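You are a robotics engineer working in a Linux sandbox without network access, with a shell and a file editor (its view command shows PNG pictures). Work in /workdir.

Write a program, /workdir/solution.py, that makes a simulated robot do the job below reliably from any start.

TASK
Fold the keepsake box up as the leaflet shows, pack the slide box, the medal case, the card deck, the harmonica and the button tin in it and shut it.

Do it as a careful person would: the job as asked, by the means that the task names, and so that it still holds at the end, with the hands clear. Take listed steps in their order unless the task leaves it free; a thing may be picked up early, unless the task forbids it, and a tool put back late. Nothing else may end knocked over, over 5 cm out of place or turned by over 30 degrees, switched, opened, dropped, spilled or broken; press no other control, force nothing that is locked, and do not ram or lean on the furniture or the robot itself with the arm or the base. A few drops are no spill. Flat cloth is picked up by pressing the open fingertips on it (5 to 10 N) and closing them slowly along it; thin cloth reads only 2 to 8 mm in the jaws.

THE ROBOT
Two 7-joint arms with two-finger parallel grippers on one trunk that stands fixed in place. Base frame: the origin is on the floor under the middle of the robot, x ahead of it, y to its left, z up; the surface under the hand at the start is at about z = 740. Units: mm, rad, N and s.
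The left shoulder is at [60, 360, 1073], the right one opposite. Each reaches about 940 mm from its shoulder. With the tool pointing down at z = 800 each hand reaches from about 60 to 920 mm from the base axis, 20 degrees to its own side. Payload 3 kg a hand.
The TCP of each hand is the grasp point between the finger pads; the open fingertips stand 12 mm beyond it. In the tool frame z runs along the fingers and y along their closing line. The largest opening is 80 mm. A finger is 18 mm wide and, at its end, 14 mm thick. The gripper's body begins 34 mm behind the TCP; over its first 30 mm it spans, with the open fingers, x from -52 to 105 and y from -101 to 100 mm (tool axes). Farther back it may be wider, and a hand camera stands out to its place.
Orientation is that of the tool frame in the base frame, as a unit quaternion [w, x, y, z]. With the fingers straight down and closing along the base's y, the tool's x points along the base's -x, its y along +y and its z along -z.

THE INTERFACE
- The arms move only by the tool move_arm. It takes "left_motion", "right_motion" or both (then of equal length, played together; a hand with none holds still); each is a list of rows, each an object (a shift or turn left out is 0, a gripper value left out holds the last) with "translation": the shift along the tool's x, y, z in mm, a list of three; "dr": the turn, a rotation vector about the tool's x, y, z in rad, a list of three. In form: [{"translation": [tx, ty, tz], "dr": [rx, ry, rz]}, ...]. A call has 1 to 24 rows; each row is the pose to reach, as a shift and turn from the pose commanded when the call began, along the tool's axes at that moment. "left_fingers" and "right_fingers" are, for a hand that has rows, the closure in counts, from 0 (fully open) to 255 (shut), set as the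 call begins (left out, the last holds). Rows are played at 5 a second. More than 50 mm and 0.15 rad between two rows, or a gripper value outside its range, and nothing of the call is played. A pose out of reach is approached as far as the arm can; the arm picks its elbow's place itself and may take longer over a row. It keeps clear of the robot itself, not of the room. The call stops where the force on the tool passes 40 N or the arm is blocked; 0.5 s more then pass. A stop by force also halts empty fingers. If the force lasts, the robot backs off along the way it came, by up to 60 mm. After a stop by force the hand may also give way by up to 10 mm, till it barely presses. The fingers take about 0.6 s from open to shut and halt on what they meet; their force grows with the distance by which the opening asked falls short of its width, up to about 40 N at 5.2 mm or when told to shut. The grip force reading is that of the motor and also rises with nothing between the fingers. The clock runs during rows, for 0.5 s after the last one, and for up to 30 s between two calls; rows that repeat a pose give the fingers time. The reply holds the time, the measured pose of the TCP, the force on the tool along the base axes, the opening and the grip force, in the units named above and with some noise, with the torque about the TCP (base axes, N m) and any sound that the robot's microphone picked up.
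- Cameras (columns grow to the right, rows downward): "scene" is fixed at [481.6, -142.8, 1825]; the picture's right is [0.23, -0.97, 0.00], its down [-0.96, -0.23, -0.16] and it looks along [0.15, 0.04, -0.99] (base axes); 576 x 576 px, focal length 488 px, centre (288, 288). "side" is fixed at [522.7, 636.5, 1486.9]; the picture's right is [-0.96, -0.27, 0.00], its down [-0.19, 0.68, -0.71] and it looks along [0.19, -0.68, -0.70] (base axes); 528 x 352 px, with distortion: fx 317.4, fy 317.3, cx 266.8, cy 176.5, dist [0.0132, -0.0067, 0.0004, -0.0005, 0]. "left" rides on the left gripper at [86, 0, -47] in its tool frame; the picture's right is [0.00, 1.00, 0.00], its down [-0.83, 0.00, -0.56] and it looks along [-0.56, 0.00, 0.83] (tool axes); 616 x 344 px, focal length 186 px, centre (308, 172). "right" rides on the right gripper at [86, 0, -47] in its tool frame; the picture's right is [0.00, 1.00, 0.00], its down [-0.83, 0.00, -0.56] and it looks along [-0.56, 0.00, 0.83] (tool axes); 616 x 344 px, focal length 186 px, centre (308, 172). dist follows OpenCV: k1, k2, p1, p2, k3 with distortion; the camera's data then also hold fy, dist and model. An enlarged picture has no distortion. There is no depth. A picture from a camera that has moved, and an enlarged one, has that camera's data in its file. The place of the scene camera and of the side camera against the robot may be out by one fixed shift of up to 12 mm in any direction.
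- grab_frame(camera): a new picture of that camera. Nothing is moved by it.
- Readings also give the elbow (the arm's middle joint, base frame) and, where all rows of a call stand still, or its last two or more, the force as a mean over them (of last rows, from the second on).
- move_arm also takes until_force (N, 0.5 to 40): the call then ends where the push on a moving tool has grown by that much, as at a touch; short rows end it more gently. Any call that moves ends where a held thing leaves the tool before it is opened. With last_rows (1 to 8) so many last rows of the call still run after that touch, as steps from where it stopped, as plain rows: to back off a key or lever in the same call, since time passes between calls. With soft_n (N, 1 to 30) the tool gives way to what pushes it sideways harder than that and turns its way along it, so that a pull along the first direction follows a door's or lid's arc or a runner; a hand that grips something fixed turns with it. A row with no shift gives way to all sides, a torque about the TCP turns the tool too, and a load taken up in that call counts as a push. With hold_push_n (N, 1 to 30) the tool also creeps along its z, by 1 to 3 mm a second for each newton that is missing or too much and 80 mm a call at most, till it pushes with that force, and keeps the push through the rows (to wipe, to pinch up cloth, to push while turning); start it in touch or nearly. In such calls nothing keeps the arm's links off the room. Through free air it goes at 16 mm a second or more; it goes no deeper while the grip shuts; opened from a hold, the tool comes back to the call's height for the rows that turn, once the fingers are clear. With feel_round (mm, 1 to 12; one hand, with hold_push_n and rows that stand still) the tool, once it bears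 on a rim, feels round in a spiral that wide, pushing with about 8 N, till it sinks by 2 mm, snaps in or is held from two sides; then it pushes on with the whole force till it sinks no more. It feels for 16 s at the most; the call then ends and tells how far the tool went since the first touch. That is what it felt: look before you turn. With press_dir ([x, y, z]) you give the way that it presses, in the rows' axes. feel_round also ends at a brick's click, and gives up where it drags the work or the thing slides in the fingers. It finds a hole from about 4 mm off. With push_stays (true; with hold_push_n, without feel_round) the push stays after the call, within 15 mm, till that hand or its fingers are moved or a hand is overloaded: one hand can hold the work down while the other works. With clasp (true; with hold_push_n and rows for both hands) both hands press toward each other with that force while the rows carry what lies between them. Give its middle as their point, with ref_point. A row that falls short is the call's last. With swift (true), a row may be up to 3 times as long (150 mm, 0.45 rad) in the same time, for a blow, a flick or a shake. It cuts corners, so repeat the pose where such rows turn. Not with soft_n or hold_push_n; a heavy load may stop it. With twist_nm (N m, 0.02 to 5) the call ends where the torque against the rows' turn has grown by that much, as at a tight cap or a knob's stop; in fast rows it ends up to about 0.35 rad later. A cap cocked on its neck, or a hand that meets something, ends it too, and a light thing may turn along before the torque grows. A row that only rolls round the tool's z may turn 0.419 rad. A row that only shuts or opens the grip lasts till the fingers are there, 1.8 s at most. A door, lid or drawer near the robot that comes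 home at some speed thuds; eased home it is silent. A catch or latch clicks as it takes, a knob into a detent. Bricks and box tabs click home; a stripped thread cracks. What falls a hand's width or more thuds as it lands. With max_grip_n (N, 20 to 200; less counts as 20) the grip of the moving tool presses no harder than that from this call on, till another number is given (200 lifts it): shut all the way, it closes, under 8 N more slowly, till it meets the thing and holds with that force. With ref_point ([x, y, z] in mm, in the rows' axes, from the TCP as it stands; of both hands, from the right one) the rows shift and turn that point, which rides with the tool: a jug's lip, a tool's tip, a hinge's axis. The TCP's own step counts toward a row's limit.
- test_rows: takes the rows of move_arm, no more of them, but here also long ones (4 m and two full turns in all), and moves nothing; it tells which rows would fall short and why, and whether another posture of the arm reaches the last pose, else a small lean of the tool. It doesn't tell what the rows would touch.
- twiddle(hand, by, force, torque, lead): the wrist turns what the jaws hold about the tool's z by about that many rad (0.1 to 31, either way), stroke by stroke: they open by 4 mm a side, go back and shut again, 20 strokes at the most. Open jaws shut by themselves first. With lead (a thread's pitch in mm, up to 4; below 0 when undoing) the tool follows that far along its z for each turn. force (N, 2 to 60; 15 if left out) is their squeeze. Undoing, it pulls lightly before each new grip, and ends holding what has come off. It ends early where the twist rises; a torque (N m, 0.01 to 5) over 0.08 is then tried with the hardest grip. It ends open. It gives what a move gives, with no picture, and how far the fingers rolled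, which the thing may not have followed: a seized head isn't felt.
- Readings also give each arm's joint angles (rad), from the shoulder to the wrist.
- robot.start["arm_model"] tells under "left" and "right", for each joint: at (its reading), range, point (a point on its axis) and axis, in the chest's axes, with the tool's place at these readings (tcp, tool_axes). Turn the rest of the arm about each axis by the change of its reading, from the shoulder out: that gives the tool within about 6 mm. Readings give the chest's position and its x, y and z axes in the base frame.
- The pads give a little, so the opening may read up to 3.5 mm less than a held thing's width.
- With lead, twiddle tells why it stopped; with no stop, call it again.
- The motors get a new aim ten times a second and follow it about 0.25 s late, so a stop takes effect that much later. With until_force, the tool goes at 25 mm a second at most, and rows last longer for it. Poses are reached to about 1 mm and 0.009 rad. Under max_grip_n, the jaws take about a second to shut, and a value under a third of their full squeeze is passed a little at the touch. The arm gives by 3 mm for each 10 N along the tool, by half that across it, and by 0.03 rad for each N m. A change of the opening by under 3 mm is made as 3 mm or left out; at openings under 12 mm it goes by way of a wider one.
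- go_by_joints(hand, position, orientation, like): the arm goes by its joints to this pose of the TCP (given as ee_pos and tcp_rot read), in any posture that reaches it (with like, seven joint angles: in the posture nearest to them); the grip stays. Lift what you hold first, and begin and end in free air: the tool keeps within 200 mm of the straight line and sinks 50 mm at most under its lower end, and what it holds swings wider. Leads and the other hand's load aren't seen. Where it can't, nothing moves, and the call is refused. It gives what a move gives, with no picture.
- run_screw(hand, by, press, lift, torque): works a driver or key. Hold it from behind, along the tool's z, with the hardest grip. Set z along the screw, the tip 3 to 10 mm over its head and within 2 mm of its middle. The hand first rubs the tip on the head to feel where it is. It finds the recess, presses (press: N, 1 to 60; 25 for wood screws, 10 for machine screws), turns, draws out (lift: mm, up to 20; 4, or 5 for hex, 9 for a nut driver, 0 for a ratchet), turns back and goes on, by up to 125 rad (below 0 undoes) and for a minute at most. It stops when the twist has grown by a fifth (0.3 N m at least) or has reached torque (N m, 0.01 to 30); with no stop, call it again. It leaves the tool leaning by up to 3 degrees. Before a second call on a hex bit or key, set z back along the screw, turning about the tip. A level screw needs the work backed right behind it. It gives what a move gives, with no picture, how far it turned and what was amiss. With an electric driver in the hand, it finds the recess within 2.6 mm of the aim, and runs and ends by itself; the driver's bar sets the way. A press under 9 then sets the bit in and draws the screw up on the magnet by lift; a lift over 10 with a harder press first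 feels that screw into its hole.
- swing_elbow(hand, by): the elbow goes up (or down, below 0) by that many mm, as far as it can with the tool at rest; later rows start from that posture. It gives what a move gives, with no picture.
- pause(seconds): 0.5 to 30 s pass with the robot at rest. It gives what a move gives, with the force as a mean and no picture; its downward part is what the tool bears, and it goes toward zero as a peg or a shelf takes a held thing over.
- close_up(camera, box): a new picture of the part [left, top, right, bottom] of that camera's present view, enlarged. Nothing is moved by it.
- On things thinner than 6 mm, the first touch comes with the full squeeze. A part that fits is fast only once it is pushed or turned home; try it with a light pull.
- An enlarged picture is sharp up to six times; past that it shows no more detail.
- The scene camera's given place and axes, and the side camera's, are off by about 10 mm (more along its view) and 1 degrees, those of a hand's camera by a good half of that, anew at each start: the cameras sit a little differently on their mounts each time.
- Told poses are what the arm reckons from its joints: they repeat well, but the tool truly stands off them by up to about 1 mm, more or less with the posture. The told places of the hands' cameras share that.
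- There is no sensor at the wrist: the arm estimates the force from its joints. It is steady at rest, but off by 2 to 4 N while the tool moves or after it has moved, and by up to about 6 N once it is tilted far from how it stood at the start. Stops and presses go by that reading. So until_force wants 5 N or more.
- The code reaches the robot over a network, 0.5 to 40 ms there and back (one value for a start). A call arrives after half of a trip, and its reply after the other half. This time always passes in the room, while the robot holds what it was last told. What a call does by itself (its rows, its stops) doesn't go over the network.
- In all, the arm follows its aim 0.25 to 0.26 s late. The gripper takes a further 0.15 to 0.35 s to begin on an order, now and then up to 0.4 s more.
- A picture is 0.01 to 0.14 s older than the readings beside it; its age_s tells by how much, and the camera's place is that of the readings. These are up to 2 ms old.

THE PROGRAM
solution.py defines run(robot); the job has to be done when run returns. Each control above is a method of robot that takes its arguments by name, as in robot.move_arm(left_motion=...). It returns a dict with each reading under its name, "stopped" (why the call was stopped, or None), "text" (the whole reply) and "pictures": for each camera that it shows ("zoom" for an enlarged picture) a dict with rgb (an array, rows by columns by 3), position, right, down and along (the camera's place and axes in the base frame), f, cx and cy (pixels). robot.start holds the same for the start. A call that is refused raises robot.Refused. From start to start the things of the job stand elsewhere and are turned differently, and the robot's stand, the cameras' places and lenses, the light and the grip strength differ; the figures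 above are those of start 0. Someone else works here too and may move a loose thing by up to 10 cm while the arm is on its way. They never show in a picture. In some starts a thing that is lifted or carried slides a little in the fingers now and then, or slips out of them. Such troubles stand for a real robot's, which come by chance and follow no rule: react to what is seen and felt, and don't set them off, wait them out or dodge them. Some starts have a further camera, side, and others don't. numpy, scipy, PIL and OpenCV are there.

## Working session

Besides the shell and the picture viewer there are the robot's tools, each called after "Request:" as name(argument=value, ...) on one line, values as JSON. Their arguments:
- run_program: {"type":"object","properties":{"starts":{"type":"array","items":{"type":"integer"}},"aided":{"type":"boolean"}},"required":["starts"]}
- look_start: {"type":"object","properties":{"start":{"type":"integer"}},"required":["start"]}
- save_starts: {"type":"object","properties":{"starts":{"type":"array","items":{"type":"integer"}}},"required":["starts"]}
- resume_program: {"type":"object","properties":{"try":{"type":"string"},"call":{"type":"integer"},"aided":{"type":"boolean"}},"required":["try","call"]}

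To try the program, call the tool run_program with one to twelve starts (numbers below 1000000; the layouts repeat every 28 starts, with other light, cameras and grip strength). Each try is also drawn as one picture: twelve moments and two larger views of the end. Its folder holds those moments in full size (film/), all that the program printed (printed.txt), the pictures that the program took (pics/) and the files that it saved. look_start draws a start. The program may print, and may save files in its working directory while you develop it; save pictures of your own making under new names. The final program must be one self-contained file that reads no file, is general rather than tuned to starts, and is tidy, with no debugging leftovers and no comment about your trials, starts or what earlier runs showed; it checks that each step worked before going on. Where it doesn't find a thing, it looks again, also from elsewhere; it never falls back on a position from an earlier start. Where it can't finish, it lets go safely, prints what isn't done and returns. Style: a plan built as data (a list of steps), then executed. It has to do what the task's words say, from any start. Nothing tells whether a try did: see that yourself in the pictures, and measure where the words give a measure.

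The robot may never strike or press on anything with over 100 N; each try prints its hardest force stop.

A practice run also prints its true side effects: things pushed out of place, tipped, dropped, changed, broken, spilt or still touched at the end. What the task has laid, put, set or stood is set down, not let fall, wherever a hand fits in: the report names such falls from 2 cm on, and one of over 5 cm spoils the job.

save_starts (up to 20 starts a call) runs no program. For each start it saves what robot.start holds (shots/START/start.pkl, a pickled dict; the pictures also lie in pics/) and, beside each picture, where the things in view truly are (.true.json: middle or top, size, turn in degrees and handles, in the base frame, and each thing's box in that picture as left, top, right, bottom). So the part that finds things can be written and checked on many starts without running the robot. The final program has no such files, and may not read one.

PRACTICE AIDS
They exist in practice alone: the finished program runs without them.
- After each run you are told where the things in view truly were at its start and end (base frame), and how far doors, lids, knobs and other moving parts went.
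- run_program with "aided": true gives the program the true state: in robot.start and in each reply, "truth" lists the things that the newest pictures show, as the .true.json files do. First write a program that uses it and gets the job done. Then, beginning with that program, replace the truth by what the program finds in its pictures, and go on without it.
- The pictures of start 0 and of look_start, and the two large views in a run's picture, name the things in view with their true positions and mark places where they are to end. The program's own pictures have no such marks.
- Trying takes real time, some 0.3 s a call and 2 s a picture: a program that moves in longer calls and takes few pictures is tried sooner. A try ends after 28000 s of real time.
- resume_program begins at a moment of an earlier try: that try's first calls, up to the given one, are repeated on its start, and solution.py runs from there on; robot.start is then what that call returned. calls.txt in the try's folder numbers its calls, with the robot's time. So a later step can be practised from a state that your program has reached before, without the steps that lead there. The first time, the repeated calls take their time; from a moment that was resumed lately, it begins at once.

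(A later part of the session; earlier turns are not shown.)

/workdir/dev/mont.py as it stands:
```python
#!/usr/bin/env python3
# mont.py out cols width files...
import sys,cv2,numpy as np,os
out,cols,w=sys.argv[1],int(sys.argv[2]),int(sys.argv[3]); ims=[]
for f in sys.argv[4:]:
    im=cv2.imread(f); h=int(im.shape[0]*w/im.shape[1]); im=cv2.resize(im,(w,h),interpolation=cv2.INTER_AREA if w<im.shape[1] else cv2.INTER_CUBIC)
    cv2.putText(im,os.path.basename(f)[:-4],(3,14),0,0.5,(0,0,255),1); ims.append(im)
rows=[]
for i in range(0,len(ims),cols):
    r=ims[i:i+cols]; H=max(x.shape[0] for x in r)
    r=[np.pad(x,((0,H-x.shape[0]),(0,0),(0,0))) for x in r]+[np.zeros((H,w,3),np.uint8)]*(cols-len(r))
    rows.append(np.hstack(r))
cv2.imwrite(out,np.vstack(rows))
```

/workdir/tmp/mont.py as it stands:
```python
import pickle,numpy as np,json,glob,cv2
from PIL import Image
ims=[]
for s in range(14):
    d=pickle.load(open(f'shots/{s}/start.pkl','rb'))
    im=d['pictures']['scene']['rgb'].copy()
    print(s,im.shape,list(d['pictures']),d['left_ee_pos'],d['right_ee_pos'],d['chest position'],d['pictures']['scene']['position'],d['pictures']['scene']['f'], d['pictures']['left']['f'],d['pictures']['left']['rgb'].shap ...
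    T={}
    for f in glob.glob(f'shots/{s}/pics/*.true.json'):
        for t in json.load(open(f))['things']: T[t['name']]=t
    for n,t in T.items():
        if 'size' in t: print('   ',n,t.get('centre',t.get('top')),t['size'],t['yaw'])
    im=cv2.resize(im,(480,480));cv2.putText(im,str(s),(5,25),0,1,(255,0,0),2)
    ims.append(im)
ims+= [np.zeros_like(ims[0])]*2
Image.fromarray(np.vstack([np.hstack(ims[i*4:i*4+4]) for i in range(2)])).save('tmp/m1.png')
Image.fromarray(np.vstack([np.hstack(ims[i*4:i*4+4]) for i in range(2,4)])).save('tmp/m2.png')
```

View /workdir/tmp/m.png

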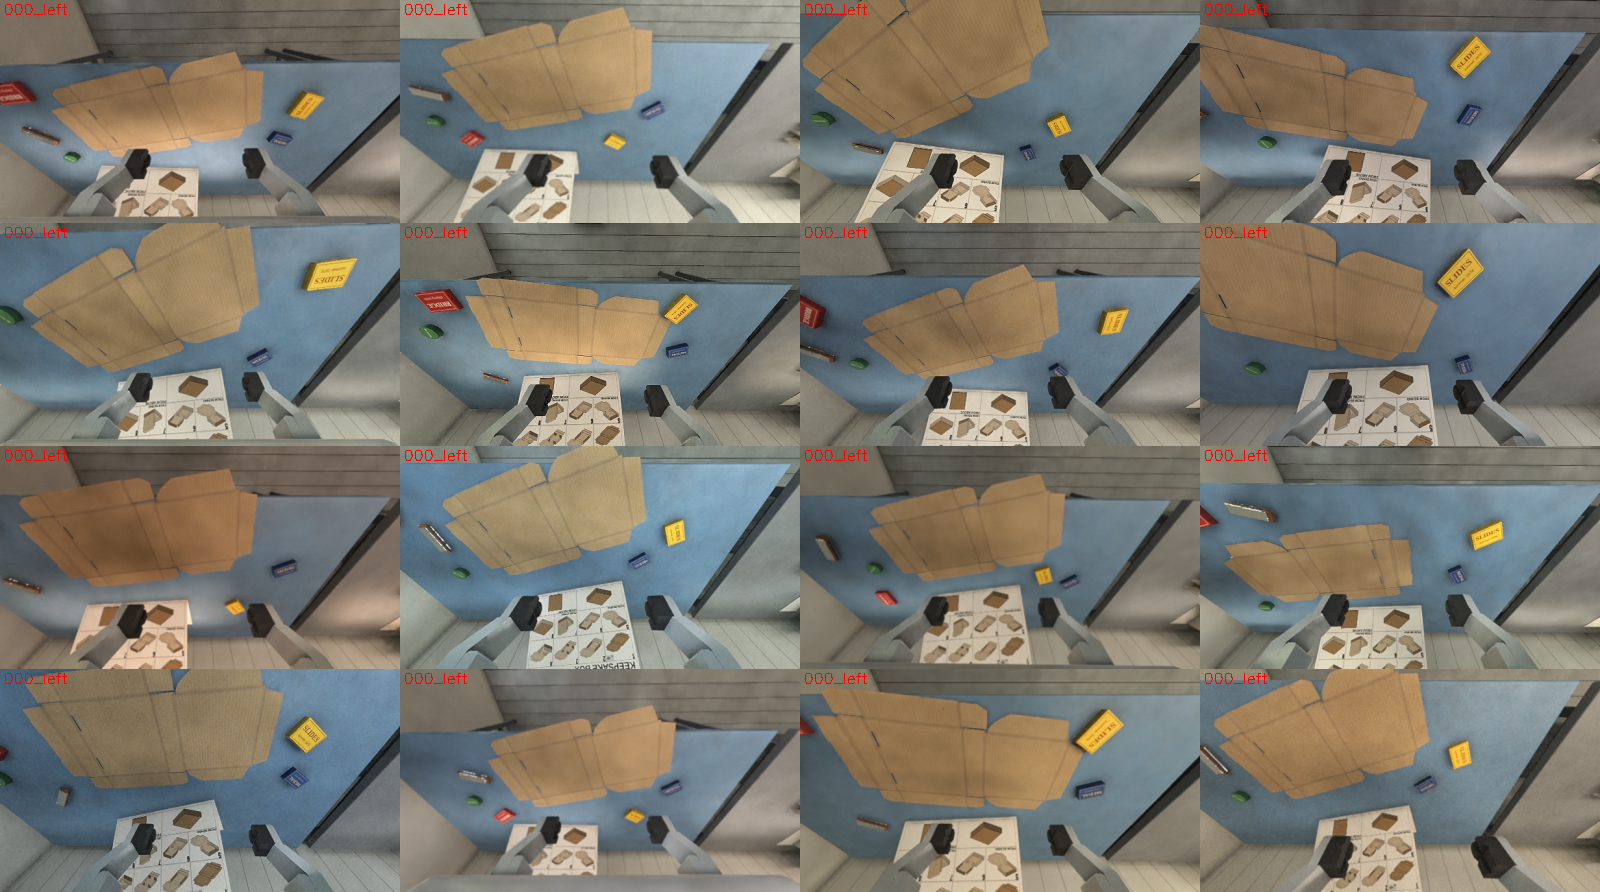

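```bash
cd /workdir; head -26 runs/075_start10/printed.txt | cut -c1-150; for d in runs/068_start3 runs/068_start5; do grep rest $d/printed.txt | tr '\n' ' '; echo; done; python3 dev/mont.py tmp/m.png 3 530 $(ls runs/075_start10/pics/*_left.png | tail -9 | head -6) $(ls runs/049_start10/pics/*_right.png runs/049_start10/pics/*_left.png | tail -3)
```

```text
right lid wing 8:a15 g71.0/17 |11:a0 g65.3/-1 |11:a0 g69.1/0
  rest 0.1 [626.0, -8.0, 742.0]
right lid wing 14:a25 g69.4/14 |17:a7 g64.5/-1 |17:a7 g67.8/-1
  rest 6.7 [621.0, -8.0, 742.0]
right lid wing 25:a22 g69.7/25 |28:a22 g61.8/-0 |28:a22 g64.8/-1
  rest 22.0 [618.0, -7.0, 742.0]
right lid wing 28:a94 g45.1/5 |30:a99 g43.5/5 |30:a94 g46.7/3
  rest 56.6 [611.0, -6.0, 742.0]
right lid wing 23:a93 g50.5/2 |23:a82 g58.3/0 |23:a68 g66.2/-1
  rest 67.0 [610.0, -6.0, 742.0]
left lid wing 8:a12 g71.8/16 |11:a0 g66.7/2 |11:a0 g70.7/2
  rest 0.1 [610.0, -6.0, 742.0]
left lid wing 11:a17 g71.6/17 |14:a4 g65.9/0 |14:a4 g68.9/-1
  rest 4.0 [610.0, -5.0, 742.0]
left lid wing 28:a51 g64.5/13 |30:a24 g60.2/0 |30:a24 g63.2/-2
  rest 24.4 [609.0, -5.0, 742.0]
left lid wing 20:a97 g37.3/5 |20:a102 g34.8/6 |20:a79 g38.6/2
  rest 58.1 [615.0, -5.0, 742.0]
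left lid wing 23:a88 g50.5/1 |23:a78 g57.5/0 |23:a65 g65.6/-1
  rest 65.0 [616.0, -5.0, 742.0]
left lid wing 23:a88 g50.8/-1 |23:a78 g58.3/0 |23:a66 g65.6/-2
  rest 66.1 [617.0, -6.0, 742.0]
lid flap 20:a35 g68.6/12 |22:a12 g64.8/1 |22:a12 g68.3/-0
  rest 11.9 [616.0, -9.0, 742.0]
lid flap 28:a68 g59.1/8 |28:a34 g54.0/0 |28:a34 g56.7/-0
  rest 33.7 [615.0, -10.0, 742.0]
  rest 0.0 [668.0, 14.0, 742.0]   rest 0.0 [659.0, 15.0, 742.0]   rest 6.9 [652.0, 15.0, 742.0]   rest 17.9 [646.0, 15.0, 741.0]   rest 23.7 [637.0, 15.0, 742.0]   rest 24.2 [641.0, 13.0, 741.0]   rest 24.2 [617.0, 22.0, 741.0]   rest 25.3 [589.0, 35.0, 742.0]   rest 24.0 [589.0, 33.0, 742.0]   rest 31.3 [592.0, 29.0, 742.0]   rest 12.4 [587.0, 30.0, 742.0]   rest 43.3 [577.0, 32.0, 742.0]   rest 12.1 [578.0, 31.0, 742.0]   rest 25.7 [580.0, 30.0, 742.0]   rest 38.0 [581.0, 27.0, 742.0] 
  rest 10.6 [598.0, -97.0, 742.0]   rest 32.3 [591.0, -97.0, 742.0]   rest 23.8 [590.0, -98.0, 742.0]   rest 28.3 [592.0, -100.0, 742.0]   rest 68.3 [593.0, -100.0, 742.0]   rest 14.0 [590.0, -99.0, 742.0]   rest 43.4 [578.0, -99.0, 742.0]   rest 9.0 [578.0, -98.0, 742.0]   rest 36.5 [581.0, -98.0, 742.0] 
```

View /workdir/tmp/m.png

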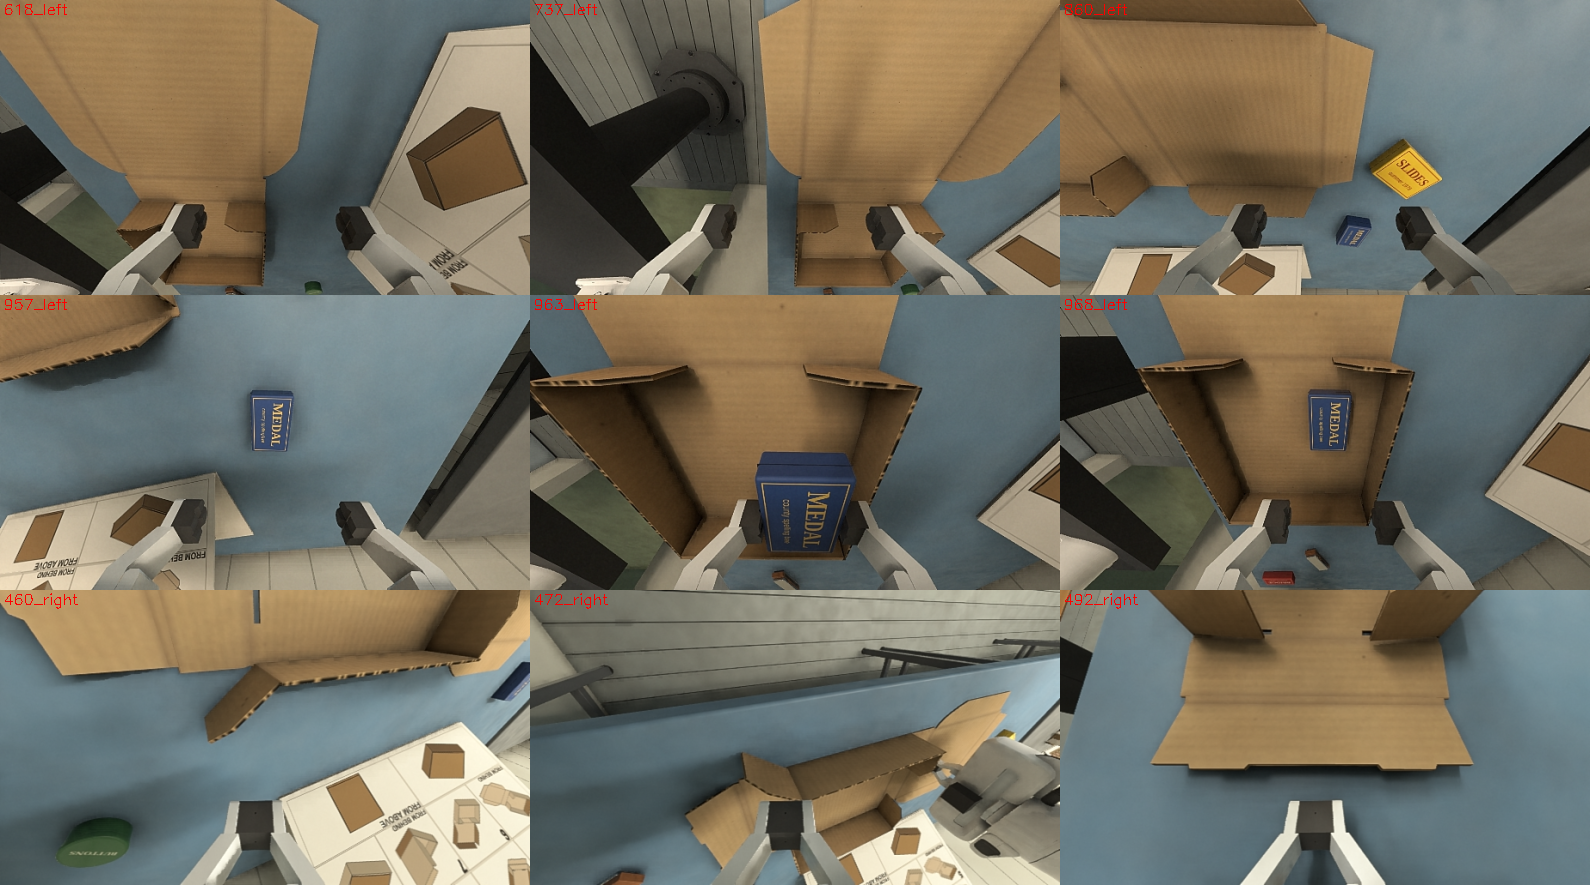

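```bash
cd /workdir; ls dev tmp runs | head -150
```

```text
dev:
b.sh
e1.py
e10.py
e11.py
e12.py
e13.py
e14.py
e15.py
e16.py
e17.py
e18.py
e19.py
e2.py
e20.py
e21.py
e22.py
e23.py
e24.py
e25.py
e26.py
e27.py
e28.py
e29.py
e3.py
e30.py
e31.py
e4.py
e5.py
e6.py
e7.py
e8.py
e9.py
fold.py
kin.py
last.sh
lib.py
mont.py

runs:
002_start0
004_start0
005_start0
006_start0
007_start0
008_start0
009_start0
010_start5
011_start5
012_start5
013_start5
014_start5
015_start5
016_start5
017_start5
018_start10
019_start10
020_start10
021_start10
022_start10
023_start10
024_start10
025_start10
026_start10
027_start10
028_start10
029_start10
030_start10
031_start10
032_start10
033_start10
034_start10
035_start10
036_start10
036_start5
037_start10
038_start10
039_start10
040_start10
041_start10
042_start10
043_start10
044_start10
045_start10
046_start10
047_start10
048_start10
049_start10
050_start10
051_start10
052_start10
053_start10
054_start10
055_start10
056_start10
057_start10
058_start10
059_start10
060_start10
061_start10
062_start10
063_start10
064_start10
065_start10
066_start10
067_start3
067_start5
068_start3
068_start5
069_start10
070_start10
071_start10
072_start10
073_start10
074_start10
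075_start10
076_start10
077_start10
078_start10
079_start10

tmp:
geo.py
k1.py
k2.py
lay.py
m.png
m1.png
m2.png
mont.py
r2.py
rect.py
v.png
```

```bash
cd /workdir; cat dev/lib.py; cat dev/b.sh dev/last.sh
```

```text
import numpy as np, time
from scipy.spatial.transform import Rotation as Rot
np.set_printoptions(precision=1,suppress=True,linewidth=160)
def rz(a): return Rot.from_euler('z',a,degrees=True).as_matrix()
def rv(axis,a): 
    axis=np.array(axis,float); return Rot.from_rotvec(axis/np.linalg.norm(axis)*np.radians(a)).as_matrix()
DOWN=np.diag([-1.,1.,-1.])
def quat2R(q): return Rot.from_quat([q[1],q[2],q[3],q[0]]).as_matrix()
def R2quat(R):
    q=Rot.from_matrix(R).as_quat(); return [float(q[3]),float(q[0]),float(q[1]),float(q[2])]
HANDS=('left','right')
class Bot:
    def __init__(s,robot):
        s.r=robot; s.last=robot.start; s.cmd={}; s.truth={}; s.n=0; s.strict=True
        s.take(robot.start)
        for h in HANDS: s.cmd[h]=s.pose(h)
    def take(s,r):
        if 'left_ee_pos' in r: s.last=r
        for t in r.get('truth',[]) or []: s.truth[t['name']]=t
        if r.get('truth'): s.fresh={t['name']:t for t in r['truth']}
        return r
    def call(s,name,**kw):
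        s.n+=1
        return s.take(getattr(s.r,name)(**kw))
    def pose(s,h): return np.array(s.last[h+'_ee_pos'],float),quat2R(s.last[h+'_tcp_rot'])
    def force(s,h): return np.array(s.last[h+'_contact_force'],float)
    def gap(s,h): return s.last[h+'_finger_gap']
    def interp(s,paths,step,astep):
        hs=list(paths); cur={h:s.cmd[h] for h in hs}; out={h:[] for h in hs}
        for k in range(len(paths[hs[0]])):
            n=1
            for h in hs:
                p,R=paths[h][k]
                n=max(n,int(np.ceil(np.linalg.norm(p-cur[h][0])/step-1e-6)),int(np.ceil(Rot.from_matrix(cur[h][1].T@R).magnitude()/astep-1e-6)))
            for h in hs:
                p,R=paths[h][k]; p0,R0=cur[h]; w=Rot.from_matrix(R0.T@R).as_rotvec()
                for i in range(1,n+1): out[h].append((p0+(p-p0)*i/n,R0@Rot.from_rotvec(w*i/n).as_matrix()))
                cur[h]=(np.array(p,float),R)
        return out
    def rows(s,h,poses):
        p0,R0=s.cmd[h]
        return [{'translation':[float(v) for v in R0.T@(p-p0)],'dr':[float(v) for v in Rot.from_matrix(R0.T@R).as_rotvec()]} for p,R in poses]
    def move(s,paths,grip=None,step=45,astep=0.14,**kw):
        paths={h:[(np.array(p,float),R) for p,R in v] for h,v in paths.items()}
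        P=s.interp(paths,step,astep); N=len(next(iter(P.values())))
        for i in range(0,N,20):
            a=dict(kw)
            for h in P:
                a[h+'_motion']=s.rows(h,P[h][i:i+20])
                if grip and h in grip: a[h+'_fingers']=int(round(255*(1-grip[h]/80)))
            r=s.call('move_arm',**a)
            for k in range(3):
                if 'held thing left' not in (r['stopped'] or ''): break
                for h in P:
                    s.cmd[h]=s.pose(h); rest=P[h][i:i+20]
                    j=int(np.argmin([np.linalg.norm(p-s.cmd[h][0])+100*np.linalg.norm(R-s.cmd[h][1]) for p,R in rest]))
                    a[h+'_motion']=s.rows(h,rest[j:] if len(P)==1 else rest[-1:]*3)
                r=s.call('move_arm',**a)
            if 'hold_push_n' in kw and not r['stopped']:
                for h in P: s.cmd[h]=P[h][i:i+20][-1]
            elif r['stopped'] or 'soft_n' in kw:
                for h in P: s.cmd[h]=s.pose(h)
                if r['stopped']:
                    if 'until_force' in kw: return r
                    print('  [stop]',s.n,r['stopped'][:110])
                    if s.strict: raise Fail()
                    return r
            else:
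                for h in P:
                    s.cmd[h]=P[h][i:i+20][-1]
                    if any(k.startswith(h) and 'out of reach' in k for k in r):
                        print('  [short]',h,s.pose(h)[0]-s.cmd[h][0],[k+':'+str(v) for k,v in r.items() if k not in s.r.start and 'allow' not in k]); s.cmd[h]=s.pose(h)
                        if i+20<N: raise Fail()
        return r
    def rise(s,h,d,gap=None,R=None,**kw):
        p,R0=s.cmd[h]; P=s.interp({h:[(p+np.array(d,float),R0 if R is None else R)]},45,0.14)[h]
        a={h+'_motion':s.rows(h,P+P[-1:])}
        if gap is not None: a[h+'_fingers']=int(round(255*(1-gap/80)))
        r=s.call('move_arm',**a,**kw); s.cmd[h]=s.pose(h)
        if r['stopped']: print('  [stop]',r['stopped'][:110])
        return r
    def go(s,h,p,R=None,gap=None,**kw):
        return s.move({h:[(p,s.cmd[h][1] if R is None else R)]},None if gap is None else {h:gap},**kw)
    def st(s,tag,h):
        p,R=s.pose(h)
        print(f'#{s.n} {tag} {h} p',p,'err',p-s.cmd[h][0],'F',s.force(h),'gap',s.gap(h),'t',s.last['time_s'])
    def A(s,n): return s.fresh.get(n if n.startswith('keep') else 'keepsake box '+n,{}).get('now',float('nan'))
    def angles(s):
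        return {n[13:]:t['now'] for n,t in s.fresh.items() if 'now' in t}
class Box:
    def __init__(s,b):
        t=b.truth['keepsake box']; s.c=np.array([t['centre'][0],t['centre'][1],740.]); s.yaw=t['yaw']; s.R=rz(s.yaw)
    def P(s,x,y,z): return s.c+s.R@np.array([x,y,z],float)
    def loc(s,p): return s.R.T@(np.array(p)-s.c)
    def O(s,a): return s.R@rz(a)@DOWN
def tcp(tip,R): return np.array(tip,float)-12*R[:,2]
def snap(b,cam='side',box=None):
    r=b.call('grab_frame',camera=cam) if box is None else b.call('close_up',camera=cam,box=box)
    t=b.fresh.get('keepsake box',{})
    print(f'#{b.n} snap',t.get('centre'),t.get('yaw'),t.get('tilt'),{k:v for k,v in b.angles().items() if abs(v)>0.4})
    return r
def zoom(b,cam,p,half):
    c=b.r.start['pictures'][cam]; d=np.array(p)-c['position']; z=d@c['along']
    u=c['cx']+c['f']*(d@c['right'])/z; v=c['cy']+c['f']*(d@c['down'])/z; H,W=c['rgb'].shape[:2]
    w=half*c['f']/z; h=w*H/W
    return snap(b,cam,[int(max(0,u-w)),int(max(0,v-h)),int(min(W,u+w)),int(min(H,v+h))])
def ang(b):
    t=b.fresh.get('keepsake box',{})
    return ' '.join(f'{v:.0f}' for v in list(t.get('centre',[]))+[t.get('yaw',0),t.get('tilt',0)])+' | '+' '.join(f"{k.replace('left ','L').replace('right ','R').replace(' ','')}={v:.0f}" for k,v in b.angles().items() if abs(v)>0.4)
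def line(b,tag,h):
    p,R=b.pose(h); print(f'#{b.n} {tag} F',b.force(h),ang(b))
def press(b,h,n=20):
    R=b.cmd[h][1]
    r=b.move({h:[b.cmd[h]]*6},hold_push_n=n,push_stays=True,press_dir=[float(v) for v in R.T@np.array([0,0,-1.])])
    b.st('press',h)
class Hinge:
    def __init__(s,B,o,udir,sign):
        s.o=B.P(o[0],o[1],0); s.u=B.R@np.array([udir[0],udir[1],0.]); s.sign=sign
        y=s.u*sign; z=np.array([0,0,-1.]); s.R0=np.array([np.cross(y,z),y,z]).T
        s.ax=np.cross(s.u,[0,0,1.])
    def R(s,h): return rv(s.ax,h)@s.R0
    def corner(s,g): return np.array([0,-s.sign*(g/2+13.5),11.7])
    def pose(s,D,g,h,z=3):
        R=s.R(h)
        return s.o-s.u*D+np.array([0,0,z])-R@s.corner(g),R
SH={'left':np.array([60,360,1073.]),'right':np.array([60,-360,1073.])}
def vd(b,h,k=0.15):
    d=SH[h]-b.cmd[h][0]; d[2]=0; d=k*d/np.linalg.norm(d)+[0,0,-1.]
    return [float(v) for v in b.cmd[h][1].T@d/np.linalg.norm(d)]
def rep(b,tag,h):
    print(f'#{b.n} {tag} z{b.pose(h)[0][2]-740:.1f} F',np.round(b.force(h)).astype(int),'T',np.round(b.last[h+'_wrist_torque'],1).tolist(),f'g{b.gap(h):.1f} gf{b.last[h+"_finger_force"]:.0f}',ang(b))
def hp(b,h,poses,n=22,gap=None,**kw):
    return b.move({h:poses},None if gap is None else {h:gap},hold_push_n=n,press_dir=vd(b,h),**kw)
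#!/bin/bash
cd /workdir/dev; cat lib.py "$@" > ../solution.py; python3 -m py_compile ../solution.py
#!/bin/bash
ls -d /workdir/runs/* | sort | tail -${1:-1} | head -1
```

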